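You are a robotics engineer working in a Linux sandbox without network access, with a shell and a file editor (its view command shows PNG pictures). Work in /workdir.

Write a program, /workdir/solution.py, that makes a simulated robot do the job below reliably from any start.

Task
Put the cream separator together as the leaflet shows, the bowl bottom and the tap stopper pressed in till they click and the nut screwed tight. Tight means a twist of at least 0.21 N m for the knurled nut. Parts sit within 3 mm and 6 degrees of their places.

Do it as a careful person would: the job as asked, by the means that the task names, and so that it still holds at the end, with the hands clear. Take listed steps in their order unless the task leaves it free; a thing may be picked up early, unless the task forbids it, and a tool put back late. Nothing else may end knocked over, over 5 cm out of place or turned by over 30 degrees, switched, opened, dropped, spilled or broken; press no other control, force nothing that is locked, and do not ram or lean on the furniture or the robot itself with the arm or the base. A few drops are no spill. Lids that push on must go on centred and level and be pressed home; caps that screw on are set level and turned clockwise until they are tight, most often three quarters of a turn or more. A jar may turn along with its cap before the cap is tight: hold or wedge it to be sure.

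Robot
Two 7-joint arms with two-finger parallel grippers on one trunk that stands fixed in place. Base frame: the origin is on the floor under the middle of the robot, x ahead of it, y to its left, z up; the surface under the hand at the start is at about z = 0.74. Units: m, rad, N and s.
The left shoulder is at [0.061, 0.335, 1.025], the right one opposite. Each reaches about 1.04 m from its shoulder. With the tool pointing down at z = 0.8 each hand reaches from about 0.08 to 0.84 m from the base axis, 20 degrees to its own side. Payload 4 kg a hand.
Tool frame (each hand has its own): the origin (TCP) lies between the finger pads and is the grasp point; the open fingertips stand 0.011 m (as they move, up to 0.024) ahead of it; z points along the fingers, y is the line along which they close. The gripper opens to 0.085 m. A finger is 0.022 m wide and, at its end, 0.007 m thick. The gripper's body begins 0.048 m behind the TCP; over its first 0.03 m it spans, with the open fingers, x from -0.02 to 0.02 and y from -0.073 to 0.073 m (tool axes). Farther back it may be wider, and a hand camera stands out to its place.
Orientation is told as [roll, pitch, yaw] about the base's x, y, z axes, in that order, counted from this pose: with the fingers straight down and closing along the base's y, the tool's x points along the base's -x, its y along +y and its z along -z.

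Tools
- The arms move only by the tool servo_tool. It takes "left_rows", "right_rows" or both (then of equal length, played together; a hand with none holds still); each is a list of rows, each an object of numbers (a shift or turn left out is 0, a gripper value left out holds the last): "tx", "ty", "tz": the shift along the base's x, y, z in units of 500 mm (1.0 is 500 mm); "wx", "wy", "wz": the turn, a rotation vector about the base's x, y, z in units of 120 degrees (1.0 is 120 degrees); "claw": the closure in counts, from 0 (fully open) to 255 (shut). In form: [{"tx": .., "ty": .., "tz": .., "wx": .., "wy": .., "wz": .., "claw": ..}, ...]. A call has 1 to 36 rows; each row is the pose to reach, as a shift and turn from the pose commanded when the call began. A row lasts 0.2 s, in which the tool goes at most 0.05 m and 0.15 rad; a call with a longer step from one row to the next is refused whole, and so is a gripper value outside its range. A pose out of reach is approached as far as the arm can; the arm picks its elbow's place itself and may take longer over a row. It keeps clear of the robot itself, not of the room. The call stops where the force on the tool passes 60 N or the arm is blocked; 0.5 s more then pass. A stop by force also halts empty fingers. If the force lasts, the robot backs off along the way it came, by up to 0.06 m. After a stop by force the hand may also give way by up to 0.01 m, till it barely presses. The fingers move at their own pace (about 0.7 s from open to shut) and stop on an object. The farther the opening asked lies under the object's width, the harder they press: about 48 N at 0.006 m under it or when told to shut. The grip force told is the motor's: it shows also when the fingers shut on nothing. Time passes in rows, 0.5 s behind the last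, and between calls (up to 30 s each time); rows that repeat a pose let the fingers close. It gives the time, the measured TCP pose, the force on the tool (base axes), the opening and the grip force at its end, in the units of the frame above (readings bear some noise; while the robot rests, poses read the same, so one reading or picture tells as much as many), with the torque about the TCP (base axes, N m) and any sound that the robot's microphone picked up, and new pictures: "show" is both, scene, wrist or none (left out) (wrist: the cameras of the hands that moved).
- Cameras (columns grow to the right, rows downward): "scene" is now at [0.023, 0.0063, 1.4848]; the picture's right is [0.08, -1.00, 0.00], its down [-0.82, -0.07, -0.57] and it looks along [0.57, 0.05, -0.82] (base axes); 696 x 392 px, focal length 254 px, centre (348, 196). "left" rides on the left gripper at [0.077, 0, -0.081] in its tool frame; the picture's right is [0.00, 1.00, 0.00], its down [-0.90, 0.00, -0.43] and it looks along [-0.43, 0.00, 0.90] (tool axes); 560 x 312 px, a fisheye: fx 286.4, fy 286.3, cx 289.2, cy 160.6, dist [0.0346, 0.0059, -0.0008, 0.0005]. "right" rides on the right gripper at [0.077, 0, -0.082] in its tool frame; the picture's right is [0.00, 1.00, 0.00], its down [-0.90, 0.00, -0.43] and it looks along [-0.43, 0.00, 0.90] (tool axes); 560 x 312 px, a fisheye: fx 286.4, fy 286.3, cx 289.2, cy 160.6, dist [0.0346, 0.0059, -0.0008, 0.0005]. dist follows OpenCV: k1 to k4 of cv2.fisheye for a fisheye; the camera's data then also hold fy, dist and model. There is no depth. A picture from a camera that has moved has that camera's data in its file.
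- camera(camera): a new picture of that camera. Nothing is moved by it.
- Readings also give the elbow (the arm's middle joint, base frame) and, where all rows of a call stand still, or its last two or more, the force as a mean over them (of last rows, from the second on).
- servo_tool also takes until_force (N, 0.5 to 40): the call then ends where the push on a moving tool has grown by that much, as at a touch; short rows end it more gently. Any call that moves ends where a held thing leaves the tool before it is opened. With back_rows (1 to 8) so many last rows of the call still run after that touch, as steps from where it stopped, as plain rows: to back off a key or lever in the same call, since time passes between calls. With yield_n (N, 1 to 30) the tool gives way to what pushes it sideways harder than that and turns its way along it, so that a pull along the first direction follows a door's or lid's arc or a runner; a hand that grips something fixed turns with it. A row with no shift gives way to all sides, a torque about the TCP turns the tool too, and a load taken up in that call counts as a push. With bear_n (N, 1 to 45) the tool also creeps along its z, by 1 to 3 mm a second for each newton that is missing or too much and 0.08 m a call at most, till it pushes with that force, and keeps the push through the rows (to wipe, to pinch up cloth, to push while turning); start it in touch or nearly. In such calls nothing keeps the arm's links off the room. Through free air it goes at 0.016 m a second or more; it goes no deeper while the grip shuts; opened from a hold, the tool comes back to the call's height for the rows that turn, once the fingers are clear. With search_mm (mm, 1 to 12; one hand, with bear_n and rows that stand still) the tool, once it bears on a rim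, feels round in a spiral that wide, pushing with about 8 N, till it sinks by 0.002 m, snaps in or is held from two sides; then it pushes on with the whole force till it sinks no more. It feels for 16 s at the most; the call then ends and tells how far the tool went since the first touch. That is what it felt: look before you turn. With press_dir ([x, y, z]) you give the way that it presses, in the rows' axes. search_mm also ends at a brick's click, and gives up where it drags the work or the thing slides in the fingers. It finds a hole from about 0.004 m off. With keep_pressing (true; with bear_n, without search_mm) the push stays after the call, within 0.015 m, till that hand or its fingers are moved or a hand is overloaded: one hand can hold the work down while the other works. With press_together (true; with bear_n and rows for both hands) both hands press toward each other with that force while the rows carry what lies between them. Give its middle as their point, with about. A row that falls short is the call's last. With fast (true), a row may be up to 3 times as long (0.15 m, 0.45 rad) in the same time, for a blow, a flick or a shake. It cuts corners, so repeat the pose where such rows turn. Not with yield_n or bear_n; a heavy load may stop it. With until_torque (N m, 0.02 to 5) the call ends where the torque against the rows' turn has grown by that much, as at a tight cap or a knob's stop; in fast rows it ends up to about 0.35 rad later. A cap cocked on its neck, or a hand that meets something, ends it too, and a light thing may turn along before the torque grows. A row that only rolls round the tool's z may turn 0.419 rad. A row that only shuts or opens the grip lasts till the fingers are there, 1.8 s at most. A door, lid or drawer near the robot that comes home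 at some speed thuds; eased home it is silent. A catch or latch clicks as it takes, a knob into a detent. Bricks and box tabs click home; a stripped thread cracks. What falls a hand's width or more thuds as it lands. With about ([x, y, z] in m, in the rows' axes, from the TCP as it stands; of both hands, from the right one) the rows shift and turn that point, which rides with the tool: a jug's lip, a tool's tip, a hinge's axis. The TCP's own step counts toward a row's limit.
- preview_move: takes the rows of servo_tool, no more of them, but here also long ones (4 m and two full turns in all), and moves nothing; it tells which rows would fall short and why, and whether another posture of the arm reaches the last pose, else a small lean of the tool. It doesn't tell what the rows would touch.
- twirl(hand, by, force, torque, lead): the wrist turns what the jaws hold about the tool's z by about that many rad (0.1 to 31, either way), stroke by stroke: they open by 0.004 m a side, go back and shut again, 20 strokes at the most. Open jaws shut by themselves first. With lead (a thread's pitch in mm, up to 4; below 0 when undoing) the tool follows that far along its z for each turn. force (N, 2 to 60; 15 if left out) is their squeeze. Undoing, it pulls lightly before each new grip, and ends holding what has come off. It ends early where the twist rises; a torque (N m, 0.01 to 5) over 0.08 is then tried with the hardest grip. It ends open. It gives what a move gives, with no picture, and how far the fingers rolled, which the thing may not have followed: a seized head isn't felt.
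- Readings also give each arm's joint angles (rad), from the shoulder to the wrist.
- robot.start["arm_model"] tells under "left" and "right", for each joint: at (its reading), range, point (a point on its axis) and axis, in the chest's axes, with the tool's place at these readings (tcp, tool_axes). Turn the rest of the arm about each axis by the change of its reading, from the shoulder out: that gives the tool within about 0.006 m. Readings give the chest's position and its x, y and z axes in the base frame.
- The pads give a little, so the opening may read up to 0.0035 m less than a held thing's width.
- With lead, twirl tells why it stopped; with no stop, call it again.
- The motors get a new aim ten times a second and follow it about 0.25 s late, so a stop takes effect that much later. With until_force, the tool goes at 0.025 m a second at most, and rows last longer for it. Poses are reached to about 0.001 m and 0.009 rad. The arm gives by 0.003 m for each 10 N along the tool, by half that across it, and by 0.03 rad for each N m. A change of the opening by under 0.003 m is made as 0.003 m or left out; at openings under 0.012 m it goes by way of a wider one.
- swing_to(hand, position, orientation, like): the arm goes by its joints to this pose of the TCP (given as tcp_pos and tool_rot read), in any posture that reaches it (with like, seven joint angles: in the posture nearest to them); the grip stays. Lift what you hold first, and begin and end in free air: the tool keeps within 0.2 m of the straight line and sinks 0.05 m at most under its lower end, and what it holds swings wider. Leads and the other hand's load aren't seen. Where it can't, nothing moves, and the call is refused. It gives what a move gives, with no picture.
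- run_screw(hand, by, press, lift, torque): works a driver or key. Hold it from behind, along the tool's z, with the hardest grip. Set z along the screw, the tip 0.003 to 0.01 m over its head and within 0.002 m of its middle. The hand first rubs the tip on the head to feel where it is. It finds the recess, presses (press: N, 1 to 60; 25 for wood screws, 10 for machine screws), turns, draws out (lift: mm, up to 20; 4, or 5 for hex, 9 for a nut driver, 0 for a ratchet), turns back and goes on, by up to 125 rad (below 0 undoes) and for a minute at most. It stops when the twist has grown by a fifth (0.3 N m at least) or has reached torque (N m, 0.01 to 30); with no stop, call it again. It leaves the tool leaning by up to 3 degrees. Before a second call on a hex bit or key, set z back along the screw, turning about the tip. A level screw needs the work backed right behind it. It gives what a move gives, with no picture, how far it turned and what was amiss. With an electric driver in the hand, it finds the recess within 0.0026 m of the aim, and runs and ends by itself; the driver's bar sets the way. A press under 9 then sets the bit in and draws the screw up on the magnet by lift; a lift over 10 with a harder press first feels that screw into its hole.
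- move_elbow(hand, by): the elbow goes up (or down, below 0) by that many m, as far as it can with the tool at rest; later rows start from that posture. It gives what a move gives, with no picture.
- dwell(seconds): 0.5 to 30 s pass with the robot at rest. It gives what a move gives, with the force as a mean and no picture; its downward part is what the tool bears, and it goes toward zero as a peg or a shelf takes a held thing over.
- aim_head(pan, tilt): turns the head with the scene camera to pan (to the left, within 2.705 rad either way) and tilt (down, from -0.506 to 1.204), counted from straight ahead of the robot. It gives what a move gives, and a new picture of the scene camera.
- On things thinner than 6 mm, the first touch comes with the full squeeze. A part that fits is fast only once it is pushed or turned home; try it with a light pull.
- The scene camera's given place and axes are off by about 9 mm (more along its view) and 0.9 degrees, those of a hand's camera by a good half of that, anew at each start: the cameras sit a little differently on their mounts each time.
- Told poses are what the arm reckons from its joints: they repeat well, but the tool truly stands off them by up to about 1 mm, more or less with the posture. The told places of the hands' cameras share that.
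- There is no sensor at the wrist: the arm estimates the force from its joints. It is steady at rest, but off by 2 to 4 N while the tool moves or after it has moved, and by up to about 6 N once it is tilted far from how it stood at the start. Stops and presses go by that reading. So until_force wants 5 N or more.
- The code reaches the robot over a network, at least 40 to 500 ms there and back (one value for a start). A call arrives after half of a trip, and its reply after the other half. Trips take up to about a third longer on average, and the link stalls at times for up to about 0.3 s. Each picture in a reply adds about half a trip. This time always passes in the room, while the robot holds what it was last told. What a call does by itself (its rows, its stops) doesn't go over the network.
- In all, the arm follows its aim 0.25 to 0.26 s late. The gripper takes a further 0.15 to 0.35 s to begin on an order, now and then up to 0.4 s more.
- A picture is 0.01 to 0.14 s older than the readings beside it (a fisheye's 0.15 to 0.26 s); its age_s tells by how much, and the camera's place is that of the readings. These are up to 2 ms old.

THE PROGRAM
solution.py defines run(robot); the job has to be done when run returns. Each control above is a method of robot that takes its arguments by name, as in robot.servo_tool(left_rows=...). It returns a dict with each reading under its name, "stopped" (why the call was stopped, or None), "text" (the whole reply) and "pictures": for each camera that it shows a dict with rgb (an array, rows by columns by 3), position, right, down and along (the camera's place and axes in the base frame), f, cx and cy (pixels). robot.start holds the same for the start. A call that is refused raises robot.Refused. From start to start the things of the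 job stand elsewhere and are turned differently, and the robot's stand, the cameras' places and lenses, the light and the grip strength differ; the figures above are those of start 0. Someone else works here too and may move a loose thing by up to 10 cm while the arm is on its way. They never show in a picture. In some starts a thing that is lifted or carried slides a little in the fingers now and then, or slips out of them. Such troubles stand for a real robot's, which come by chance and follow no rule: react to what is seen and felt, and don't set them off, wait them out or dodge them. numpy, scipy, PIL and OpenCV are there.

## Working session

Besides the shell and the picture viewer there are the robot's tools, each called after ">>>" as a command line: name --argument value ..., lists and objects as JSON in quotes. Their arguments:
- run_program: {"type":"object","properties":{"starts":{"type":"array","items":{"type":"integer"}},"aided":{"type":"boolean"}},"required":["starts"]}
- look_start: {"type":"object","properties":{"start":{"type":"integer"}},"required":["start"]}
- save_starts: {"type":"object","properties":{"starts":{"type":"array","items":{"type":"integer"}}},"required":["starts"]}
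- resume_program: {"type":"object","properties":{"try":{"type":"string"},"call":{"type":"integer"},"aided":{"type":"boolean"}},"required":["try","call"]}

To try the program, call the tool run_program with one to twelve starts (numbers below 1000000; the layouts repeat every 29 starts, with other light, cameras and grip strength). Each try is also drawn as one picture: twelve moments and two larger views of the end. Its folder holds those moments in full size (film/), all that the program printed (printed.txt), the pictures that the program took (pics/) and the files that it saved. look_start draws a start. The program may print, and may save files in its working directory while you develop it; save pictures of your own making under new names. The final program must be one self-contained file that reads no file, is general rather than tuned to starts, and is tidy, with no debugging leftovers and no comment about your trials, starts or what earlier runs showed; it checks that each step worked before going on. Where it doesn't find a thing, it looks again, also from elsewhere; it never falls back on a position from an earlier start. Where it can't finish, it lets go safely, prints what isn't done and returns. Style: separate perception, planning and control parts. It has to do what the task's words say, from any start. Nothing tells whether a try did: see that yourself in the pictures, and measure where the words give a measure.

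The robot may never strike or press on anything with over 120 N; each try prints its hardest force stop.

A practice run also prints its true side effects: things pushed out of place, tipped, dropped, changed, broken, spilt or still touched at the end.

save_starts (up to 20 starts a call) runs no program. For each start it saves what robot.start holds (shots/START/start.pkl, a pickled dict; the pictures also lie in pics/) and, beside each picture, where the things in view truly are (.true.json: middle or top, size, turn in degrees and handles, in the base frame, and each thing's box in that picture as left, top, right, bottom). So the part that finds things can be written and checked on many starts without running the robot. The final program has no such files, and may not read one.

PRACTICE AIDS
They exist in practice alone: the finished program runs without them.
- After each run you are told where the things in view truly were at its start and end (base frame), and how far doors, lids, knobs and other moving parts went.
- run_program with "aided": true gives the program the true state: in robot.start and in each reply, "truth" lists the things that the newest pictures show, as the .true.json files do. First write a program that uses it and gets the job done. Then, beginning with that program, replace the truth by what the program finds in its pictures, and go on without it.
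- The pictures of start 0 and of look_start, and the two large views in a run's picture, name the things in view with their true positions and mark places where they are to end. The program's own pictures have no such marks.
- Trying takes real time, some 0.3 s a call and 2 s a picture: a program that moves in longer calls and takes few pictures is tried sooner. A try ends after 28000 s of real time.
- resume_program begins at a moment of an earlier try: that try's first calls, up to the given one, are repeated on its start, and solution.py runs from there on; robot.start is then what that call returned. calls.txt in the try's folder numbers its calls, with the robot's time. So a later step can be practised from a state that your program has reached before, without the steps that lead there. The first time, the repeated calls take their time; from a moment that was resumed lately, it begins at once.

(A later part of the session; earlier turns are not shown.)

```bash
cd /workdir; cat src/d_tracking.py src/e_kinematics.py src/g_control.py
```

```text
# ======================================================================================
# Perception: keeping track of the parts
# ======================================================================================

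SURE = 0.42
BOARD_PLACES = {"cone disc": [(*peg, 21.5) for peg in DISC_PEGS], "necked disc": [(*NECKED_PEG, 21.5)],
                "rubber ring": [(44, -90, 20)]}
RESTING_TILTS = {  # in the order in which the parts are searched for: the most telling first
    "milk tank": (0,), "float chamber": (0,), "skim milk spout": (0,), "cream spout": (0,), "bowl hood": (0, 12),
    "milk distributor": (0, 20), "milk float": (0,), "tap stopper": (87, 78, 99), "bowl bottom": (111, 117, 105),
    "knurled nut": (0,), "necked disc": (0,), "rubber ring": (0,), "cone disc": (0,)}


def near_cells(point, radius):
    return np.linalg.norm(GRID - point[:2], axis=2) < radius


def fit_resting(thing, views, others, spread=3 * MM):
    """Fits a part that lies somewhere: level on the table or the board, if the views allow that."""
    free = judge(fit(thing, views, stiffness(spread, 20 * spread), others=others), views, others)
    floors = TABLE + MM * np.array([0, 10, *(z for *_, z in BOARD_PLACES.get(thing.name, ()))])
    floor = floors[np.abs(floors - free.pose.p[2]).argmin()]
    if free.pose.tilt > 8 * DEG or abs(floor - free.pose.p[2]) > 4 * MM:
        return free
    flat = thing.at(Pose([*free.pose.p[:2], floor], turn_z(free.pose.yaw)))
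    flat = fit(flat, views, stiffness((spread, spread, 0.2 * MM), (0.002, 0.002, 0.1)), (4, 3, 2, 2), others)
    return flat if judge(flat, views, others).score > 0.92 * free.score else free


def fit_held(grasped, view):
    """Finds a part in the fingers: where it was grasped or, if the view says so, where it has slid to.

    Poses are taken and given in the tool's frame. Returns the part and whether it has slid.
    """
    tool = view.tool
    expected = grasped.at(tool @ grasped.pose)

    def attempt(pose, shift, pivot, reaches):
        prior = stiffness((shift, 0.5 * MM, shift), (0.03, pivot, 0.02), tool.R, tool.p - expected.centre)
        return judge(fit(grasped.at(pose), [view], prior, reaches), [view], ())

    steady, slid = attempt(expected.pose, 0.35 * MM, 0.015, (7, 5, 3, 2, 2)), None
    down = -UP + tool.R[:, 1] * tool.R[2, 1]
    for slide, pivot in itertools.product((0, 4, 8), (0, -9, 9, -20, 20)):
        guess = expected.pose.turned(turn(tool.R[:, 1] * pivot * DEG), tool.p).shifted(slide * MM * down)
        found = attempt(guess, 2 * MM, 0.08, (10, 7, 5, 3, 2, 2))
        found.score -= 0.004 * slide + 0.002 * abs(pivot)
        slid = found if slid is None or found.score > slid.score else slid
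    best = slid if slid.score > steady.score + 0.1 else steady
    best.pose = tool.inverse() @ best.pose
    return best, best is slid


def fit_seated(thing, views, others):
    """Finds a part that was put on its seat: there, or caught somewhere above it."""
    best = None
    for rise in (0, -4, 4, 8, 12, 17):
        found = fit(thing.at(thing.pose.raised(rise * MM)), views, stiffness((MM, MM, 2 * MM), 0.05), others=others)
        judge(found, views, others).score -= 0.05 * (rise != 0)
        best = found if best is None or found.score > best.score else best
    return best


class Scene:
    """The fixtures and the parts, as they were last seen."""

    def __init__(self, base, views):
        self.base, self.table = base, table_top(views)
        flat = stiffness((0.02, 0.02, MM), (0.001, 0.001, 0.1))
        board = fit(find_fixture("board", views, np.arange(0, 360, 4) * DEG), views, flat, (8, 5, 3), [base],
                    by_colour=True)
        self.board = fit(board, views, flat, (3, 2, 2), [base])
        self.leaflet = find_fixture("leaflet", views, np.arange(-46, 47, 2) * DEG)
        self.loose, self.mounted = [], []
        for name, places in BOARD_PLACES.items():
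            for place in places:
                expected = Thing(name, SHAPES[name], Pose(self.board.pose.place(np.multiply(place, MM))))
                found = fit_resting(expected, views, [base], 2 * MM)
                self.loose += [found] * (found.score > 0.8 * SURE)
        for name in RESTING_TILTS:
            if self.lacks(name):
                self.find(name, views, self.table)

    @property
    def things(self):
        return [self.base, self.board, self.leaflet, *self.mounted, *self.loose]

    def around(self, thing):
        """What may hide the thing. The board lies under the parts and hides none of them."""
        return [other for other in self.things if other is not thing and other is not self.board
                and np.linalg.norm(other.centre - thing.centre) < other.shape.radius + thing.shape.radius + 0.15]

    def lacks(self, name):
        return sum(thing.name == name for thing in self.things) < len(BOARD_PLACES.get(name, [name]))

    def find(self, name, views, region, tilts=None):
        """Searches the views for a part that is lacking and notes it. Returns it, or None."""
        heights = (0.0,) if SHAPES[name].radius > 0.06 else (0.0, 10 * MM)
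        found = search(name, views, self.things, region, tilts or RESTING_TILTS[name], heights)
        if not found or found[0].score < SURE:
            return None
        self.loose.append(fit_resting(found[0], views, self.around(found[0])))
        return self.loose[-1]

    def confirm(self, thing, views):
        """Brings the thing's pose up to date. It is struck off if the last view shows that it has gone."""
        others = self.around(thing)
        found = fit_resting(thing, views, others)
        if judge(found, views[-1:], others).score > 0.7 * SURE:
            thing.pose, thing.score = found.pose, found.score
        elif edge_support(thing, views[-1:], others)[1] > 40:
            self.loose.remove(thing)
        return thing in self.loose


# ======================================================================================
# Planning: what the arms reach
# ======================================================================================

TOOL_DOWN = np.diag([-1.0, 1.0, -1.0])


def tool_axes(camera_side, lean=0.0):
    """Tool orientation with the camera toward a heading and the fingers leaning toward that side."""
    return turn_z(camera_side + np.pi) @ turn_y(lean) @ TOOL_DOWN


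def rows_between(a, b, step=0.04, twist=0.13):
    """How many rows of a servo call it takes to get from one pose to another."""
    return max(np.linalg.norm(b.p - a.p) / step, np.linalg.norm(rotvec_of(b.R @ a.R.T)) / twist)


def glide(start, end, step=0.04, twist=0.13):
    """Poses on the straight way from one pose to another."""
    rotvec, count = rotvec_of(end.R @ start.R.T), int(rows_between(start, end, step, twist)) + 1
    return [Pose(start.p + (end.p - start.p) * k / count, turn(rotvec * k / count) @ start.R)
            for k in range(1, count)] + [end]


class Kinematics:
    """One arm's joints, from the model that the robot tells."""

    STRETCH = 0.734

    def __init__(self, model, chest):
        points = chest.place(model["point"])
        self.shoulder = np.r_[points[0, :2], points[1, 2]]
        self.upper = np.linalg.norm(points[3] - points[1])
        self.fore = np.linalg.norm(points[5] - points[3])
        self.hand = np.linalg.norm(chest.place(model["tcp"]) - points[5])
        self.mirror = np.sign(np.dot(model["axis"][6], model["tool_axes"][2]))

    def upright_posture(self, p, R):
        """Joint angles with the elbow at its highest, for one or many tool poses, and the arm's stretch."""
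        z, y = R[..., 2], R[..., 1]
        line = p - self.hand * z - self.shoulder
        stretch = np.linalg.norm(line, axis=-1)
        d = np.clip(stretch, 0.15, self.upper + self.fore - 1e-4)
        pan, out = np.arctan2(line[..., 1], line[..., 0]), np.hypot(line[..., 0], line[..., 1])
        lift = np.arctan2(out, line[..., 2]) - np.arccos((self.upper ** 2 + d * d - self.fore ** 2)
                                                         / (2 * self.upper * d))
        bend = np.arccos((d * d - self.upper ** 2 - self.fore ** 2) / (2 * self.upper * self.fore))
        slope = lift + bend
        fore = np.stack([np.sin(slope) * np.cos(pan), np.sin(slope) * np.sin(pan), np.cos(slope)], -1)
        hinge, wrist = np.stack([-np.sin(pan), np.cos(pan), 0 * pan], -1), unit(np.cross(fore, z))

        def about(axis, a, b):
            return np.arctan2((np.cross(a, b) * axis).sum(-1), (a * b).sum(-1))

        joints = [-self.mirror * pan, lift, 0 * pan, bend, self.mirror * about(fore, hinge, wrist),
                  np.arccos(np.clip((fore * z).sum(-1), -1, 1)), self.mirror * about(z, -wrist, y)]
        return np.stack(joints, -1), stretch

    def tool_pose(self, joints):
        """The tool's pose in a posture with the elbow at its highest."""
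        pan, lift, _, bend, roll, pitch, spin = joints * [-self.mirror, 1, 1, 1, self.mirror, 1, self.mirror]
        upper, fore = (np.sin(slope) * level(pan) + np.cos(slope) * UP for slope in (lift, lift + bend))
        wrist = turn(fore * roll) @ level(pan + np.pi / 2)
        z = turn(wrist * pitch) @ fore
        y = turn(z * spin) @ -wrist
        return Pose(self.shoulder + self.upper * upper + self.fore * fore + self.hand * z, np.c_[np.cross(y, z), y, z])

    def sweep(self, start, end):
        """Poses on the way from one pose to another when all joints turn evenly."""
        (a, _), (b, _) = self.upright_posture(start.p, start.R), self.upright_posture(end.p, end.R)
        shares = np.linspace(0, 1, 13)
        poses = [self.tool_pose(a + (b - a) * share) for share in shares]
        rows = np.cumsum([0] + [rows_between(*pair) + 1e-6 for pair in zip(poses, poses[1:])])
        shares = np.interp(np.linspace(0, rows[-1], int(rows[-1]) + 2), rows, shares)
        return [self.tool_pose(a + (b - a) * share) for share in shares[1:-1]] + [end]

    def strain(self, p, R):
        """How awkward tool poses are for the arm: 0 at ease, infinite where out of reach."""
        joints, stretch = self.upright_posture(p, R)
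        _, lift, _, bend, roll, pitch, spin = np.moveaxis(joints, -1, 0)
        overs = ((stretch - 0.68) / 0.04, (bend - 2.15) / 0.25, (pitch - 1.75) / 0.2, (0.45 - pitch) / 0.25,
                 (np.abs(spin) - 2.4) / 0.35, (np.abs(roll) - 1.9) / 0.6, (0.2 - lift) / 0.3)
        cost = sum(np.maximum(over, 0) ** 2 for over in overs)
        beyond = (stretch > self.STRETCH) | (bend > 2.47) | (pitch > 2.0) | (np.abs(spin) > 2.95) | (
            np.abs(roll) > 2.8)
        return np.where(beyond, np.inf, cost)

    def within_reach(self, pose, stretch=0.715):
        """The pose, drawn level toward the shoulder if it lies too far out."""
        line = pose.p - self.hand * pose.axis - self.shoulder
        out = np.hypot(line[0], line[1])
        allowed = np.sqrt(max(stretch ** 2 - line[2] ** 2, 0.01))
        return pose.shifted(min(0.0, allowed - out) * level(heading(line)))

    def eased(self, pose, height):
        """The pose lifted to a height, and drawn in or leaned outward as far as the arm needs."""
        lifted = pose.raised(height - pose.p[2])
        outward = level(heading(pose.p - self.shoulder) - np.pi / 2)
        for lean in np.arange(0, 45, 5) * DEG:
            leaned = lifted.turned(turn(outward * lean), lifted.p)
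            if np.isfinite(self.strain(leaned.p, leaned.R)):
                return leaned
        return self.within_reach(lifted)

    def wound_back(self, pose, about):
        """The pose turned counter-clockwise about a vertical line, to leave the wrist room to turn clockwise."""
        spin = self.upright_posture(pose.p, pose.R)[0][6] * self.mirror
        return pose.turned(turn_z(spin + 1.9), about)

    def forearm(self, pose):
        """Where the forearm lies at a tool pose: the wrist, with z toward the elbow."""
        (pan, lift, *_), _ = self.upright_posture(pose.p, pose.R)
        elbow = self.shoulder + self.upper * (np.sin(lift) * level(-self.mirror * pan) + np.cos(lift) * UP)
        wrist = pose.p - self.hand * pose.axis
        return Pose(wrist, turn(swing(UP, elbow - wrist)))

    def can_follow(self, path):
        """Whether the arm gets along the path without meeting a limit or flipping its wrist."""
        p, R = np.array([pose.p for pose in path]), np.array([pose.R for pose in path])
        joints, _ = self.upright_posture(p, R)
        return np.isfinite(self.strain(p, R)[2:]).all() and np.abs(np.diff(joints, axis=0)).max(initial=0) < 0.9


# ======================================================================================
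# Control
# ======================================================================================

class Rig:
    """The robot, its latest readings and its two arms."""

    def __init__(self, robot):
        self.robot = robot
        self.readings = dict(robot.start)
        self.clicked = False
        self.arms = {hand: Arm(self, hand) for hand in HANDS}

    def call(self, tool, **arguments):
        reply = getattr(self.robot, tool)(**arguments)
        self.readings.update(reply)
        self.clicked |= any(line.startswith("heard") and ("snap" in line or "click" in line)
                            for line in reply["text"].splitlines())
        return reply


class Arm:
    """One arm with its gripper and camera. `aim` is the pose that it was last told to hold."""

    def __init__(self, rig, hand):
        self.rig, self.hand = rig, hand
        start = rig.readings
        chest = Pose(start["chest position"], np.array(start["chest axes"]).T)
        self.kinematics = Kinematics(start["arm_model"][hand], chest)
        self.side = 1 if hand == "left" else -1
        picture = start["pictures"][hand]
        axes = Rotation.from_matrix(np.c_[picture["right"], picture["down"], picture["along"]]).as_matrix()
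        self.mount = self.pose.inverse() @ Pose(picture["position"], axes)
        self.aim = self.pose
        self.parking = Pose((0.47, 0.5 * self.side, TABLE + 0.4), tool_axes(0, 15 * DEG))

    def read(self, name):
        return np.array(self.rig.readings[f"{self.hand}_{name}"], float)

    @property
    def pose(self):
        return Pose(self.read("tcp_pos"), Rotation.from_euler("xyz", self.read("tool_rot")).as_matrix() @ TOOL_DOWN)

    @property
    def gap(self):
        return float(self.read("finger_gap"))

    @property
    def joints(self):
        return self.read("joint angles")

    def play(self, poses, gap=None, **options):
        """One call of rows through the poses. Returns the reply."""
        rows = []
        for pose in poses:
            shift, twist = (pose.p - self.aim.p) / 0.5, rotvec_of(pose.R @ self.aim.R.T) / (120 * DEG)
            rows.append(dict(zip(("tx", "ty", "tz", "wx", "wy", "wz"), map(float, (*shift, *twist)))))
            if gap is not None:
                rows[-1]["claw"] = int(np.clip(round(255 * (1 - gap / MAX_GAP)), 0, 255))
        reply = self.rig.call("servo_tool", **{f"{self.hand}_rows": rows}, **options)
        astray = np.linalg.norm(self.pose.p - poses[-1].p) > 8 * MM or np.linalg.norm(
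            rotvec_of(self.pose.R @ poses[-1].R.T)) > 0.06
        self.aim = self.pose if reply["stopped"] or astray or "bear_n" in options else poses[-1]
        return reply

    def follow(self, path, gap=None, **options):
        """Goes along a path, in as many calls as it takes. Tells whether it got to the end."""
        while path:
            count = 0
            while count < min(36, len(path)) and np.linalg.norm(rotvec_of(path[count].R @ self.aim.R.T)) < 2.4:
                count += 1
            part, path = path[:count], path[count:]
            self.play(part, gap, **options)
            if self.aim is not part[-1]:
                return False
        return True

    def move(self, goal, gap=None, step=0.04, **options):
        return self.follow(glide(self.aim, goal, step), gap, **options)

    def grip(self, gap):
        self.play([self.aim], gap)

    def rest(self):
        self.play([self.aim] * 2)

    def bear(self, force, poses=(), rows=3, **options):
        """Pushes straight down with a force, at rest or along some poses. Returns the reply."""
        return self.play(poses or [self.aim] * rows, bear_n=force, press_dir=[0, 0, -1], **options)

    def twirl(self, angle, torque, lead):
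        """Turns what the fingers hold clockwise, stroke by stroke. Tells whether the torque was reached."""
        reply = self.rig.call("twirl", hand=self.hand, by=angle, force=20, torque=torque, lead=lead / MM)
        self.aim = self.pose
        return "twist" in (reply["stopped"] or "")

    def swing_to(self, goal):
        """Goes by the joints to the goal, in the posture with the elbow up."""
        like, _ = self.kinematics.upright_posture(goal.p, goal.R)
        try:
            self.rig.call("swing_to", hand=self.hand, position=goal.p.tolist(), like=like.tolist(),
                          orientation=Rotation.from_matrix(goal.R @ TOOL_DOWN).as_euler("xyz").tolist())
        except self.rig.robot.Refused:
            return False
        self.aim = goal if np.linalg.norm(self.pose.p - goal.p) < 3 * MM else self.pose
        return self.aim is goal

    def look(self):
        self.rest()
        picture = self.rig.call("camera", camera=self.hand)["pictures"][self.hand]
        return View(picture, self.pose, self.mount, self.gap)
```

```bash
cd /workdir; cat src/f_planning.py; cat my/devrun.py my/lg.py
```

```text
# ======================================================================================
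# Planning: grips, free room and ways
# ======================================================================================

@dataclass(frozen=True)
class Grip:
    """A way to take a part, in millimetres and degrees.

    The pads close across the part's axis (radius 0) or on its wall. The point at `height` lies
    `depth` behind the fingertips, unless they would then reach below `floor`. The fingers lean
    from the part's axis, about the line along which they close, by one of `leans`.
    """

    radius: float
    height: float
    depth: float
    width: float
    opening: float
    leans: tuple
    floor: float = -np.inf
    squeeze: float = 7.0
    cost: float = 0.0

    def tool(self, lean):
        """The tool's pose in the part's frame."""
        R = turn_y(lean) @ TOOL_DOWN
        height = max(self.height, self.floor + self.depth * np.cos(lean) + 11 * abs(np.sin(lean)))
        ahead = fingertip(self.width * MM) - self.depth * MM
        return Pose(np.array([0, self.radius, height]) * MM - ahead * R[:, 2], R)


@dataclass(frozen=True)
class Part:
    """What the job needs to know about a kind of part, in millimetres and degrees.

    `seat` is its height over the table when in place, `proud` how much higher it rests before it is
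    pressed or screwed home, `drop` how far it may slide down by itself, and `spout` its heading on
    the base. At the `blind_leans` the hand's camera cannot make out how it is held.
    """

    seat: float
    grips: tuple
    place_leans: tuple = (0, 50)
    drop: float = 0.0
    spout: float = 0.0
    proud: float = 0.0
    blind_leans: tuple = ()


def wall_grips(radius, width, floor, opening, leans=(0, 12, 24, 36)):
    return tuple(Grip(side * radius, 0, 5, width, opening, leans, floor) for side in (-1, 1))


PARTS = {
    "bowl bottom": Part(92, (Grip(0, 42, 12, 14, 32, (50, 58, 66, 74, 82, 90, 100, 111, 125, 140)),
                             Grip(0, 58, 9, 14, 32, (40, 50, 58, 66, 74, 82, 90, 100, 111, 125), cost=0.3),
                             Grip(0, 72, 12, 14, 32, (0, 15, 30), cost=0.3)),
                        place_leans=(0, 91), proud=7),
    "rubber ring": Part(102, wall_grips(33.3, 5.4, 0.6, 15, (0, 24, 30, 36, 42)), drop=4),
    "milk distributor": Part(106, (Grip(0, 38, 12, 21, 40, (0, 10, 20, 30, 40, 50)),
                                     Grip(0, 42, 6, 21, 36, (0, 20, 40), cost=0.5))),
    "cone disc": Part(111, (Grip(0, 1, 4.5, 56, 68, (0, 8, 16, 24), squeeze=5),), drop=18),
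    "necked disc": Part(135, (Grip(0, 22, 5, 28.7, 44, (0, 10, 20, 30), floor=16.5),)),
    "bowl hood": Part(107, (Grip(0, 55, 5, 39, 56, (0, 10, 20, 30, 40), floor=49),)),
    "knurled nut": Part(168.5, (Grip(0, 6, 5, 32, 46, (0, 12, 24, 36, 48), floor=1.6),), place_leans=(0, 0), proud=9),
    "skim milk spout": Part(90.5, wall_grips(56.9, 3.7, 55, 14), spout=180),
    "cream spout": Part(152.3, wall_grips(56.8, 3.7, 19, 15), spout=235),
    "float chamber": Part(181.5, wall_grips(57.3, 3, 29.5, 15)),
    "milk float": Part(193, (Grip(0, 20, 4, 12.6, 30, (0, 10, 20, 30), floor=16),
                             Grip(0, 7, 5, 50, 64, (0, 15, 30), floor=1.6, cost=1.0)), drop=12),
    "milk tank": Part(214, wall_grips(86, 2.5, 62, 18)),
    "tap stopper": Part(224, (Grip(0, 96, 8, 25.5, 40, (0, 15, 30, 40, 50, 58, 66, 76, 90, 105)),
                              Grip(0, 96, 3, 25.5, 40, (40, 50, 58, 66, 76, 90, 105, 120), cost=0.3)),
                        place_leans=(0, 67), proud=7, blind_leans=(30, 40, 50)),
}

BODY_SHAPE = Shape(HAND_BODY)
FOREARM_SHAPE = Shape([rod(WHITE, 48, (0, 0, z), (0, 0, z + 30)) for z in range(-30, 300, 30)])
AMPLE = 8 * MM
STANDOFF = 45 * MM


@lru_cache(maxsize=None)
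def finger_shapes(gap_mm):
    return Shape(finger_pads(gap_mm * MM)), Shape(finger_links(gap_mm * MM))


class Obstacles:
    """The table and some things on it, made ready for many checks of distance."""

    def __init__(self, things):
        self.things = list(things)
        self.hulls = [thing.pose.place(thing.shape.hull) for thing in self.things]
        self.low = np.reshape([hull.min(0) for hull in self.hulls], (-1, 3))
        self.high = np.reshape([hull.max(0) for hull in self.hulls], (-1, 3))

    def room(self, shape, pose, limit=AMPLE):
        """The distance of a shape at a pose from the nearest obstacle (below 0 in overlap), up to a limit."""
        points = pose.place(shape.hull)
        low, high = points.min(0), points.max(0)
        room, reach = min(limit, low[2] - TABLE), max(limit, 0)
        for k in np.nonzero(((self.low < high + reach) & (self.high > low - reach)).all(1))[0]:
            thing = self.things[k]
            for solid, local in ((thing.shape, thing.pose.local(points)), (shape, pose.local(self.hulls[k]))):
                near = ((local > solid.low - reach) & (local < solid.high + reach)).all(1)
                if near.any():
                    room = min(room, solid.distance(local[near]).min())
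        return room

    def hand_room(self, kinematics, pose, gap, limit=AMPLE):
        """How much room the hand and forearm have beyond the least that each piece of them needs."""
        pads, links = finger_shapes(round(gap / MM))
        room = limit
        for shape, need in ((BODY_SHAPE, 6 * MM), (pads, 0.5 * MM), (links, 2 * MM), (FOREARM_SHAPE, 25 * MM)):
            if room > -3 * MM:
                at = kinematics.forearm(pose) if shape is FOREARM_SHAPE else pose
                room = self.room(shape, at, room + need) - need
        return room


def upright_frame(thing):
    """The thing's pose, turned about its own axis so that its y is level, if its shape allows that."""
    pose = thing.pose
    return Pose(pose.p, turn_z(heading(pose.axis)) @ turn_y(pose.tilt)) if thing.shape.symmetric else pose


def change(shape, before, after):
    """The least motion that takes a shape from one pose to another."""
    R = turn(swing(before.axis, after.axis)) @ before.R if shape.symmetric else after.R
    return Pose(after.p, R) @ before.inverse()


def resting_pose(shape, place, yaw, tilt):
    """The pose of a shape that rests on the table with its centre over a place."""
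    R = turn_z(yaw) @ turn_y(tilt)
    return Pose([*(place - (R @ shape.centre)[:2]), TABLE - (shape.hull @ R[2]).min()], R)


@dataclass
class Stop:
    """Where the tool takes or leaves a part (with the part's pose), and the way back from there."""

    tool: Pose
    part: Pose
    way: np.ndarray
    cost: float
    drop: float = 0.0


@dataclass
class Transfer:
    hand: str
    grip: Grip
    pick: Stop
    place: Stop
    cost: float
    final: bool = True


class Planner:
    """Chooses hands, grips and ways among the things that are known."""

    def __init__(self, kinematics, things):
        self.kinematics, self.things = kinematics, things

    def obstacles(self, *left_out):
        return Obstacles(thing for thing in self.things if thing not in left_out)

    def ease(self, hand, tools):
        """The cost of tool poses: the arm's strain, the tool's tilt, and reaching across the body."""
        kinematics = self.kinematics[hand]
        p, R = np.array([tool.p for tool in tools]), np.array([tool.R for tool in tools])
        tilt = np.arccos(np.clip(-R[:, 2, 2], -1, 1))
        across = np.maximum(-np.sign(kinematics.shoulder[1]) * p[:, 1], 0)
        spin = kinematics.upright_posture(p, R)[0][:, 6]
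        return (kinematics.strain(p, R) + 0.8 * tilt ** 2 + 3 * R[:, 2, 1] ** 2 + (across / 0.15) ** 2
                + 0.08 * spin ** 2 + np.where((across > 0.25) | (tilt > 92 * DEG), np.inf, 0))

    def stop(self, hand, thing, grip, part, tool, obstacles, most_drop=0.0, straight_up=False):
        """Checks the room for taking or leaving the thing at a pose. Returns None if there is too little."""
        kinematics, opening = self.kinematics[hand], grip.opening * MM
        drop = 0.0
        while (room := min(obstacles.hand_room(kinematics, tool.raised(drop), gap)
                           for gap in (grip.width * MM, opening))) <= 0:
            drop += max(1.5 * MM, -room)
            if drop > most_drop:
                return None
        itself = Obstacles([thing.at(part.raised(drop))])
        snug = min(obstacles.room(thing.shape, part), 0) - MM
        up = unit(UP - tool.R[:, 1] * tool.R[2, 1])
        for extra, way in ((0, up), (0.3, -tool.axis))[:1 if straight_up else 2]:
            least = room
            for back in (0.0, 0.012, 0.026, STANDOFF):
                away = tool.raised(drop).shifted(back * way)
                for near in (itself, obstacles):
                    least = min(least, near.hand_room(kinematics, away, opening) + 2 * MM)
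                if least <= 2 * MM * (room > 2 * MM) or obstacles.room(thing.shape, part.shifted(back * way)) < snug:
                    break
            else:
                if np.isfinite(kinematics.strain(away.p, away.R)):
                    crowding = 1.0 * (1 - min(least / (4 * MM), 1)) ** 2 + 0.3 * (1 - least / AMPLE)
                    return Stop(tool, part, way, extra + crowding * (drop == 0) + drop / 0.02, drop)
        return None

    def best_stop(self, hand, thing, grip, parts, tools, ease, obstacles, bound, **options):
        best = None
        for k in np.argsort(ease):
            if ease[k] >= (min(best.cost - 0.15 - best.drop / 0.02, bound) if best else bound):
                break
            stop = self.stop(hand, thing, grip, parts[k], tools[k], obstacles, **options)
            if stop:
                stop.cost += ease[k]
                best = stop if best is None or stop.cost < best.cost else best
        return best

    def transfer(self, thing, target, final=True, bound=12.0, moved=None):
        """The best hand and grip for bringing the thing to the target, or None if none costs under the bound."""
        part, start = PARTS[thing.name], upright_frame(thing)
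        obstacles = self.obstacles(thing, moved)
        turns = [Pose(R=turn_z(angle)) for angle in np.arange(0, 360, 15) * DEG]
        spins, azimuths = (turns, turns[:1]) if thing.shape.symmetric else (turns[:1], turns)
        picks, places = [start @ spin for spin in spins], [target @ spin for spin in spins]
        options = []
        for hand, grip, azimuth in itertools.product(HANDS, part.grips, azimuths):
            for lean in {sign * lean for lean in grip.leans for sign in (-1, 1)}:
                if final and not part.place_leans[0] <= abs(lean) <= part.place_leans[1]:
                    continue
                held = azimuth @ grip.tool(lean * DEG)
                tools = [[pose @ held for pose in poses] for poses in (picks, places)]
                ease = [self.ease(hand, poses) for poses in tools]
                ease[1] += 2.0 * final * (lean in part.blind_leans)
                options.append((grip.cost + ease[0].min() + ease[1].min(), hand, grip, tools, ease))
        best = None
        for least, hand, grip, tools, ease in sorted(options, key=lambda option: option[0]):
            if least >= bound:
                break
            place = self.best_stop(hand, thing, grip, places, tools[1], ease[1], obstacles,
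                                   bound - grip.cost - ease[0].min(), most_drop=part.drop * MM * final,
                                   straight_up=True)
            pick = place and self.best_stop(hand, thing, grip, picks, tools[0], ease[0], obstacles,
                                            bound - grip.cost - place.cost)
            if pick and grip.cost + pick.cost + place.cost < bound:
                best = Transfer(hand, grip, pick, place, grip.cost + pick.cost + place.cost, final)
                bound = best.cost - 0.2
        return best

    def free_places(self, thing, region, count=5):
        """Clear spots on the table, well apart, the handiest first."""
        taken = (~region).astype(np.uint8)
        for other in self.things:
            if other is not thing:
                cells = (other.pose.place(other.shape.hull)[:, 1::-1] - GRID[0, 0, ::-1]) / CELL
                cv2.fillConvexPoly(taken, cv2.convexHull(np.round(cells).astype(np.int32)), 1)
        room = cv2.distanceTransform(1 - taken, cv2.DIST_L2, 3) * CELL - thing.shape.radius
        reach = np.min([np.linalg.norm(GRID - k.shoulder[:2], axis=2) for k in self.kinematics.values()], axis=0)
        worth = (np.minimum(room, 0.06) - 0.6 * np.maximum(np.abs(reach - 0.5) - 0.08, 0)
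                 - 0.05 * np.linalg.norm(GRID - thing.centre[:2], axis=2))
        worth[room < 0.012] = -np.inf
        for _ in range(count):
            if np.isfinite(worth.max()):
                place = GRID.reshape(-1, 2)[worth.argmax()]
                worth[np.linalg.norm(GRID - place, axis=2) < 0.12] = -np.inf
                yield place

    def next_transfer(self, thing, seat, region, patience):
        """Brings the thing to its seat or, if that is too awkward, to where it can be taken better."""
        best = self.transfer(thing, seat)
        bound = best.cost - patience if best else 18.0
        tilt = RESTING_TILTS[thing.name][0] * DEG
        for place in self.free_places(thing, region) if bound > 0 else ():
            for yaw in np.arange(0, 360, 360 if thing.shape.symmetric and not tilt else 45) * DEG:
                staged = thing.at(resting_pose(thing.shape, place, yaw, tilt))
                second = self.transfer(staged, seat, bound=min(bound, 6.0), moved=thing)
                first = second and self.transfer(thing, staged.pose, False, bound - second.cost)
                if first:
                    best, bound = first, first.cost + second.cost - 0.7
            if best and not best.final:
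                break
        return best

    def hover(self, shape, target):
        """How far over its target a part is well clear of all that it has to go onto or into."""
        obstacles = self.obstacles()
        for height in np.arange(0.12, 0.014, -0.004):
            if obstacles.room(shape, target.raised(height), 0.011) < 0.01:
                break
        return height + 0.004

    def viewpoints(self, hand, mount, thing, distance, earlier):
        """Tool poses that have the thing in view at about a distance, each with a cost."""
        obstacles, centre = self.obstacles(), thing.centre
        points = thing.pose.place(thing.shape.skin[::len(thing.shape.skin) // 30 + 1])
        poses = [Pose(centre - R @ (0.015, 0, ahead + 0.4 * thing.shape.radius), R)
                 for side, lean in itertools.product(range(0, 360, 30), (-10, 10, 30))
                 for R in [tool_axes(side * DEG, lean * DEG)] for ahead in (distance, distance + 0.08)]
        sights = unit([(pose @ mount).p - centre for pose in poses])
        costs = self.ease(hand, poses) + np.tile((0, 1.5), len(poses) // 2)
        for view in earlier:
            costs += 3 * np.exp(-((sights - unit(view.camera.p - centre)) ** 2).sum(1) / 0.4 ** 2)
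        choices = []
        for k in np.argsort(costs):
            if np.isfinite(costs[k]) and len(choices) < 8 and obstacles.hand_room(
                    self.kinematics[hand], poses[k], MAX_GAP, 0.021) > 0.02:
                eye = (poses[k] @ mount).p
                hidden = np.any([other.hides(points, eye) for other in self.things if other is not thing], axis=0)
                choices.append((costs[k] + 4 * hidden.mean(), poses[k]))
        return choices

    def ways(self, hand, start, goal):
        """Ways from one tool pose to another, the lowest first: up, across and down."""
        kinematics, low, high = self.kinematics[hand], *sorted((start.p[2], goal.p[2]))
        for height in sorted({*(low + np.arange(0, 0.5, 0.03)), high}):
            a, b = (kinematics.eased(pose, height) if height > pose.p[2] else pose for pose in (start, goal))
            up = [*glide(start, a, 0.025), a] if a is not start else []
            down = [b, *glide(b, goal, 0.02)] if b is not goal else []
            yield [*up, *glide(a, b), *down]
            yield [*up, *kinematics.sweep(a, b), *down]
            for share in (0.5, 0.1, 0.9) if height >= high else ():
                middle = a.p + share * (b.p - a.p)
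                easy = kinematics.within_reach(Pose(middle, tool_axes(heading(middle - kinematics.shoulder), 20 * DEG)),
                                               0.66)
                yield [*up, *kinematics.sweep(a, easy), *kinematics.sweep(easy, b), *down]

    def route(self, hand, start, goal, gap, held=None):
        """The lowest way with room from one tool pose to another, or None.

        The pose of a held thing is given in the tool's frame. Near the two ends, as little room will
        do as there is at the end itself.
        """
        kinematics, obstacles, limit = self.kinematics[hand], self.obstacles(), 0.03

        def rooms(pose):
            return np.array([obstacles.hand_room(kinematics, pose, gap, limit),
                             obstacles.room(held.shape, pose @ held.pose, limit) if held else limit])

        def need(pose):
            return np.minimum(margin, np.min([room - 2 * MM + widening * max(np.hypot(*(pose.p - end.p)[:2]) - 0.01, 0)
                                              for end, room in ends], axis=0))

        def is_clear(path):
            found = np.zeros((len(path), 2))
            for k in np.argsort(np.abs(np.arange(len(path)) - len(path) // 2) % 4, kind="stable"):
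                found[k] = rooms(path[k])
                if (found[k] < need(path[k])).any():
                    return False
            between = (pose for k, (a, b) in enumerate(zip(path, path[1:])) if found[k:k + 2].min() < limit - MM
                       for pose in glide(a, b, 8 * MM, 0.05)[:-1])
            return all((rooms(pose) >= 0.7 * need(pose) - MM).all() for pose in between)

        ends = [(end, rooms(end)) for end in (start, goal)]
        for margin, widening in ((0.02, 0.15), (0.008, 0.04)):
            for path in self.ways(hand, start, goal):
                if kinematics.can_follow([start, *path]) and is_clear([start, *path]):
                    return path
        return None
import sys,pickle,time,glob,os,traceback,re;sys.path.insert(0,'/workdir/my')
import sol;from sol import *
np.set_printoptions(precision=1,suppress=True,linewidth=170)
class Tap:
    def __init__(s,robot,start,n0=0):
        s.robot=robot;s.start=start;s.Refused=robot.Refused;s.n=n0;s.log=open('log.txt','w',buffering=1);s.t0=time.time();s.last=start
    def __getattr__(s,tool):
        def f(**k):
            s.n+=1
            try: r=getattr(s.robot,tool)(**k)
            except s.robot.Refused as e:
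                s.log.write(f'{s.n} {tool} REFUSED {e}\n');raise
            s.last={**s.last,**r}
            h=k.get('hand') or k.get('camera') or ('left' if 'left_rows' in k else 'right')
            o={a:(len(b) if a.endswith('rows') else b) for a,b in k.items() if a not in('hand','camera','position','orientation','like')}
            extra=[l for l in r["text"].split("\n") if l and not re.match(r"(time|left_|right_|chest|head pan|\w+ joints allow|stopped in)",l)]
            if h in HANDS and tool!='camera': s.log.write(f"{s.n} t{r['time']:.0f} w{time.time()-s.t0:.0f} {tool} {h} {o} p{np.array(r[h+'_tcp_pos'])*1000} F{np.array(r[h+'_force'])} g{r[h+'_finger_gap']*1000:.1f} {'STOP '+str(r["stopped"])[:90] if r['stopped'] else ''} {' '.join(extra)[:500] if tool!='camera' else ''}\n")
            return r
        return f
FITS=[]
def pk(t): return (t.name,t.pose.p,t.pose.R,t.score)
def unpk(d): return Thing(d[0],SHAPES[d[0]],Pose(d[1],d[2]),d[3])
def install(tap):
    look=Arm.look
    def look2(a):
        v=look(a);p=tap.last['pictures'][a.hand]
        v.info=dict(n=tap.n,hand=a.hand,pic={k:p[k] for k in p if k!='rgb'},tool=(v.tool.p,v.tool.R),gap=v.gap,truth=tap.last.get('truth'),q=a.joints)
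        FITS.append(('view',v.info));return v
    Arm.look=look2
    fh=sol.fit_held
    def fh2(held,view,*a,**k):
        r,sl=fh(held,view,*a,**k);FITS.append(('held',[view.info['n']],pk(Thing(r.name,r.shape,view.tool@r.pose,r.score)),pk(held)))
        d=offset_of(r.pose,held.pose,held.pose.local(np.zeros(3)));tap.log.write(f'   held {r.name} s{r.score:.2f} d{d[:3]*1000} r{d[3:]/DEG} {"SLID" if sl else ""}\n');return r,sl
    fs=sol.fit_seated
    def fs2(thing,views,*a):
        r=fs(thing,views,*a);FITS.append(('seat',[v.info['n'] for v in views],pk(r),pk(thing)));return r
    sol.fit_seated=fs2
    sol.fit_held=fh2
    cf=Scene.confirm
    def cf2(s,thing,views):
        b=thing.pose;r=cf(s,thing,views);FITS.append(('rest',[v.info['n'] for v in views],pk(thing)))
        tap.log.write(f'   rest {thing.name} {r} s{thing.score:.2f} p{thing.pose.p*1000} d{(thing.pose.p-b.p)*1000} t{thing.pose.tilt/DEG:.1f}\n');return r
    Scene.confirm=cf2
    nt=Planner.next_transfer
    def nt2(s,thing,*a,**k):
        t=nt(s,thing,*a,**k)
        if t:
            l=(t.pick.part.inverse()@t.pick.tool);tap.log.write(f"   plan {thing.name} {t.hand} final{t.final} c{t.cost:.1f} lean{np.sign(l.R[2,0])*angle_between(-l.axis,UP)/DEG:.0f} tilt{angle_between(-t.pick.tool.axis,UP)/DEG:.0f}/{angle_between(-t.place.tool.axis,UP)/DEG:.0f} drop{t.place.drop*1000:.0f} h{t.grip.height}\n")
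        return t
    Planner.next_transfer=nt2
    def pr(*a,**k):
        if not any(w in str(a[0]) for w in('rests','seen at','pressed','started','twirled')): print(*a,**k)
        tap.log.write('## '+' '.join(map(str,a))+'\n')
    sol.print=pr
def save(job,tap,step):
    sc=job.scene
    st=dict(step=step,n=tap.n,time=tap.last['time'],readings={k:v for k,v in job.rig.readings.items()},mounts={h:(a.mount.p,a.mount.R) for h,a in job.arms.items()},aims={h:(a.aim.p,a.aim.R) for h,a in job.arms.items()},
      spindle=job.spindle,table=sc.table,fix=[pk(t) for t in(sc.base,sc.board,sc.leaflet)],loose=[pk(t) for t in sc.loose],mounted=[pk(t) for t in sc.mounted],active=job.active and job.active.hand)
    st['readings']['pictures']={h:{k:v for k,v in p.items() if k!='rgb'} for h,p in tap.start['pictures'].items()}
    pickle.dump(st,open(f'state{step:02d}.pkl','wb'));tap.log.write(f'== step {step} after call {tap.n}\n')
    pickle.dump((FITS,st['mounts']),open('fits.pkl','wb'))
def load_scene(st):
    sc=Scene.__new__(Scene);sc.table=st['table'];sc.base,sc.board,sc.leaflet=map(unpk,st['fix']);sc.loose=list(map(unpk,st['loose']));sc.mounted=list(map(unpk,st['mounted']));return sc
def begin(robot):
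    st=None
    if robot.start['time']>0:
        src=open('/workdir/my/resume.txt').read().split()[0]
        S=[pickle.load(open(f,'rb')) for f in sorted(glob.glob(f'/workdir/runs/{src}/state*.pkl'))]
        st=min(S,key=lambda s:np.abs(np.r_[s['readings']['left_tcp_pos'],s['readings']['right_tcp_pos']]-np.r_[robot.start['left_tcp_pos'],robot.start['right_tcp_pos']]).sum()+1e-5*abs(s['time']-robot.start['time']))
    tap=Tap(robot,st['readings'] if st else robot.start,st['n'] if st else 0);install(tap);job=Job(tap)
    if st:
        for h,a in job.arms.items(): a.mount=Pose(*st['mounts'][h]);a.aim=Pose(*st['aims'][h])
        job.spindle=st['spindle'];job.scene=load_scene(st);job.active=job.arms.get(st['active'])
    else: job.take_stock()
    return job,tap,st['step'] if st else 0
def run(robot,last=99):
    job,tap,k=begin(robot)
    try:
        for k in range(k,min(last,len(STEPS))):
            save(job,tap,k)
            if not job.mount(STEPS[k]): print('FAILED',STEPS[k]);break
        else: k+=1
        save(job,tap,k if k==min(last,len(STEPS)) else 99);job.finish()
    except Exception: traceback.print_exc(file=sys.stdout,limit=-4);save(job,tap,99)
import sys,re
def short(l):
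    l=re.sub(r"servo_tool (l|r)\w+ \{'\w+_rows': (\d+),? ?",r"\1\2 {",l).replace('{}','').replace("'",'').replace('the force on the tool changed by as much as was asked; the','force').replace('  ',' ').replace('[ ','[')
    l=re.sub(r' w\d+','',l);l=re.sub(r'stopped in row (\d+) \(\w+ hand\):',r'r\1',l).replace('press_dir: [0, 0, -1]','')
    return l.rstrip()[:230]
if __name__=='__main__':
    L=open(f'/workdir/runs/{sys.argv[1]}/log.txt').read().split('\n');n=0
    if len(sys.argv)>2:
        for l in L:
            m=re.match(r'(\d+) ',l)
            if m:n=int(m[1])
            if int(sys.argv[2])<=n<=int(sys.argv[3]) and not re.search(r"_rows': 2\} .*g[\d.]+\s*$",l): print(short(l))
    else:
        out=''
        for l in L:
            m=re.match(r'(\d+) ',l)
            if m:n=int(m[1])
            if l.startswith('=='): print(out);out=f'{l.split()[2]}@{l.split()[-1]}'
            elif l.startswith('   plan'): out+=' '+re.sub(r'.* (l|r)\w+ final(.)\w+ (c\S+) lean(\S+) tilt(\S+) drop(\S+) .*',r'P\1\2 \3 l\4',l)
            elif l.startswith('##'): out+=' |'+re.sub(r'^##\s+([a-z ]+: )?','',l).replace(' mm over its place','').replace('seen at ','').replace('score ','s').replace('tilt ','t').replace('  ',' ')[:60]+(f'@{n}' if not re.search('rests|seen at|^##\s+(pressed|started|twirled)',l) else '')
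            elif l.startswith('   held'): out+=' h'+re.search(r's(-?[\d.]+) d',l)[1]+('SLID' if 'SLID' in l else '')
            elif 'left the tool' in l or 'out of reach' in l or 'REFUSED' in l or 'thud' in l: out+=f" <{n} {'left' if 'left the tool' in l else 'reach' if 'reach' in l else l[-30:]}>"
        print(out)
```

```bash
cd /workdir; for s in 1 2 5 8; do echo "--- $s"; python3 my/lg.py 017_start$s | cut -c1-900; done; ls runs/017_start1 | head -30
```

```text
--- 1

0@72 PrT c3.6 l-90 h0.64 h0.25SLID |the bowl bottom is nowhere to be seen@134 |the bowl bottom is nowhere to be seen@166 |the bowl bottom is nowhere to be seen@198 |the bowl bottom is nowhere to be seen@230 |the bowl bottom is nowhere to be seen@262 |the bowl bottom is nowhere to be seen@294
99@294
--- 2

0@72 PlF c2.4 l-111 |the bowl bottom was not where it had been@92 PrF c5.9 l125 |the arm fell short on its way@102 |the arm fell short on its way@103 |the bowl bottom was not where it had been@118 PlF c3.6 l100 h0.42 h0.48 |rests 0.7 PlT c2.6 l-74 h0.51 h0.60 |rests 1.4 |pressed 20: 1.2 False |pressed 32: -5.6 True |[ 0.2 -0.2 0.1] t0.0 s0.74
1@176 PrT c1.3 l-36 h0.52SLID h0.49 |rests 3.3 |[-0.1 0.8 0.4] t1.9 s0.58
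2@202 PlT c0.5 l10 h0.62 h0.61 |rests 4.9 |rests 4.5 |it caught on the way down@223 h0.58 |rests 4.4 |rests 4.4 |it caught on the way down@231 h0.56 |rests 4.2 |rests 3.8 |it caught on the way down@239 h0.58 |rests 3.8 |rests 3.0 |it caught on the way down@247 h0.54 |rests 3.1 |rests 2.7 |it caught on the way down@255 h0.46 |rests 2.8 |rests 2.4 |it caught on the way down@263
99@263
--- 5

0@72 PlT c3.0 l-90 |the bowl bottom was not where it had been@93 PlT c3.2 l-90 h0.42 <112 left> |the arm fell short on its way@112 h0.01 |the bowl bottom is not in the fingers@157 |the skim milk spout was not where it had been@173 PlT c2.1 l-66 h0.51 h0.52 |rests 1.3 |pressed 20: 1.0 False |pressed 32: -2.2 True |[-0.1 0.4 0.2] t0.2 s0.73
1@205 PrT c1.1 l-36 h0.70SLID h0.62 |rests 3.6 |[-0.6 -0.4 0.7] t2.2 s0.70
2@230 PrT c0.4 l-0 <239 left> h0.22SLID |the milk distributor is not in the fingers@250 PrT c0.4 l-0 h0.66 <263 left> |the arm fell short on its way@263 h0.06 |the milk distributor is not in the fingers@276 |the milk distributor was not where it had been@292 PrT c0.4 l-0 h0.66 h0.64 |rests 0.1 |[ 0.6 -0.3 1. ] t1.5 s0.39
3@316 PrT c0.8 l-0 h0.65 h0.64 |rests 13.8 |[-0.6 0.1 -0.8] t0.2 s0.76
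4@339 PrT c0.8 l-16 h0.73 h0.68 |rests 8.3 |[-0.6 -0.4 -0.5] t0.3 s0.75
5@362 PrT c0.4 l-0 h0.60 h0.61 |rests 5.9 |[-0.6 -0.7 -0.9] t0.2 s0.76
6@385 PrT c0.5 l-16 h0.72 h0.71 |rests 4.8 |[-0.4 -0.7 -0.2] t0.1 s0.77
7@408 PrT c0.2 l-0 h0.62 h0.59 |rests 2.9 |[-0.3 -0.6 -0.1] t0.7 s0.78
8@431 PrT c0.4 l-8 h0.70 h0.60SLID |rests 3.4 |[-0.6 -0.3 -0.5] t0.6 s0.76
9@454 PrT c0.3 l-0 h0.70 h0.65 |rests -0.8 |[-0.3 -0.5 0.1] t0.4 s0.73
10@477 PrT c0.3 l-10 h0.61 h0.66 |rests 0.3 |[ 0.2 0. -0.3] t0.1 s0.77
11@504 PrT c2.0 l0 h0.79 h0.50 |rests 8.8 |8.0 |5.2 False |3.4 False |1.6 True |[ 0. -0.2 -0.5] t0.8 s0.77
12@532 PlT c0.6 l12 h0.60 h0.65 |rests 0.7 |[-0.1 -0.1 1. ] t0.3 s0.77
13@557 PlT c0.4 l-0 h0.73 h0.72 |rests 0.4 |[-0.  0.2 0. ] t0.5 s0.75
14@580 PlT c0.2 l-12 h0.52 h0.50 |rests -0.7 |[ 0.1 1.7 -0.6] t0.2 s0.77
15@603 PrT c0.8 l-0 h0.72 h0.61 |rests -0.9 |[ 0.4 0.6 -0.4] t1.0 s0.74
16@630 PlT c0.0 l0 h0.53 h0.56 |rests -1.8 |[ 0.1 -0.2 -0.6] t0.2 s0.62
17@655 PrT c1.5 l-66 h0.73 <674 left> h0.08 |the tap stopper is nowhere to be seen@719 |the tap stopper is nowhere to be seen@751 |the tap stopper is nowhere to be seen@783 |the tap stopper is nowhere to be seen@815 |the tap stopper is nowhere to be seen@847 |the tap stopper is nowhere to be seen@879
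99@879
--- 8

0@72 PrT c2.6 l74 h0.42 <88 left> |the arm fell short on its way@88 h0.10 |the bowl bottom is not in the fingers@134 PlT c0.5 l-15 h0.59 |no way with enough room@150 |no way with enough room@150 |no way with enough room@150 |no way with enough room@150
99@151
99@151
calls.txt
film.png
fits.pkl
log.txt
printed.txt
solution.py
state00.pkl
state99.pkl/workdir/my/lg.py:20: SyntaxWarning: invalid escape sequence '\s'
  elif l.startswith('##'): out+=' |'+re.sub(r'^##\s+([a-z ]+: )?','',l).replace(' mm over its place','').replace('seen at ','').replace('score ','s').replace('tilt ','t').replace('  ',' ')[:60]+(f'@{n}' if not re.search('rests|seen at|^##\s+(pressed|started|twirled)',l) else '')
/workdir/my/lg.py:20: SyntaxWarning: invalid escape sequence '\s'
  elif l.startswith('##'): out+=' |'+re.sub(r'^##\s+([a-z ]+: )?','',l).replace(' mm over its place','').replace('seen at ','').replace('score ','s').replace('tilt ','t').replace('  ',' ')[:60]+(f'@{n}' if not re.search('rests|seen at|^##\s+(pressed|started|twirled)',l) else '')
/workdir/my/lg.py:20: SyntaxWarning: invalid escape sequence '\s'
  elif l.startswith('##'): out+=' |'+re.sub(r'^##\s+([a-z ]+: )?','',l).replace(' mm over its place','').replace('seen at ','').replace('score ','s').replace('tilt ','t').replace('  ',' ')[:60]+(f'@{n}' if not re.search('rests|seen at|^##\s+(pressed|started|twirled)',l) else '')
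/workdir/my/lg.py:20: SyntaxWarning: invalid escape sequence '\s'
  elif l.startswith('##'): out+=' |'+re.sub(r'^##\s+([a-z ]+: )?','',l).replace(' mm over its place','').replace('seen at ','').replace('score ','s').replace('tilt ','t').replace('  ',' ')[:60]+(f'@{n}' if not re.search('rests|seen at|^##\s+(pressed|started|twirled)',l) else '')
```

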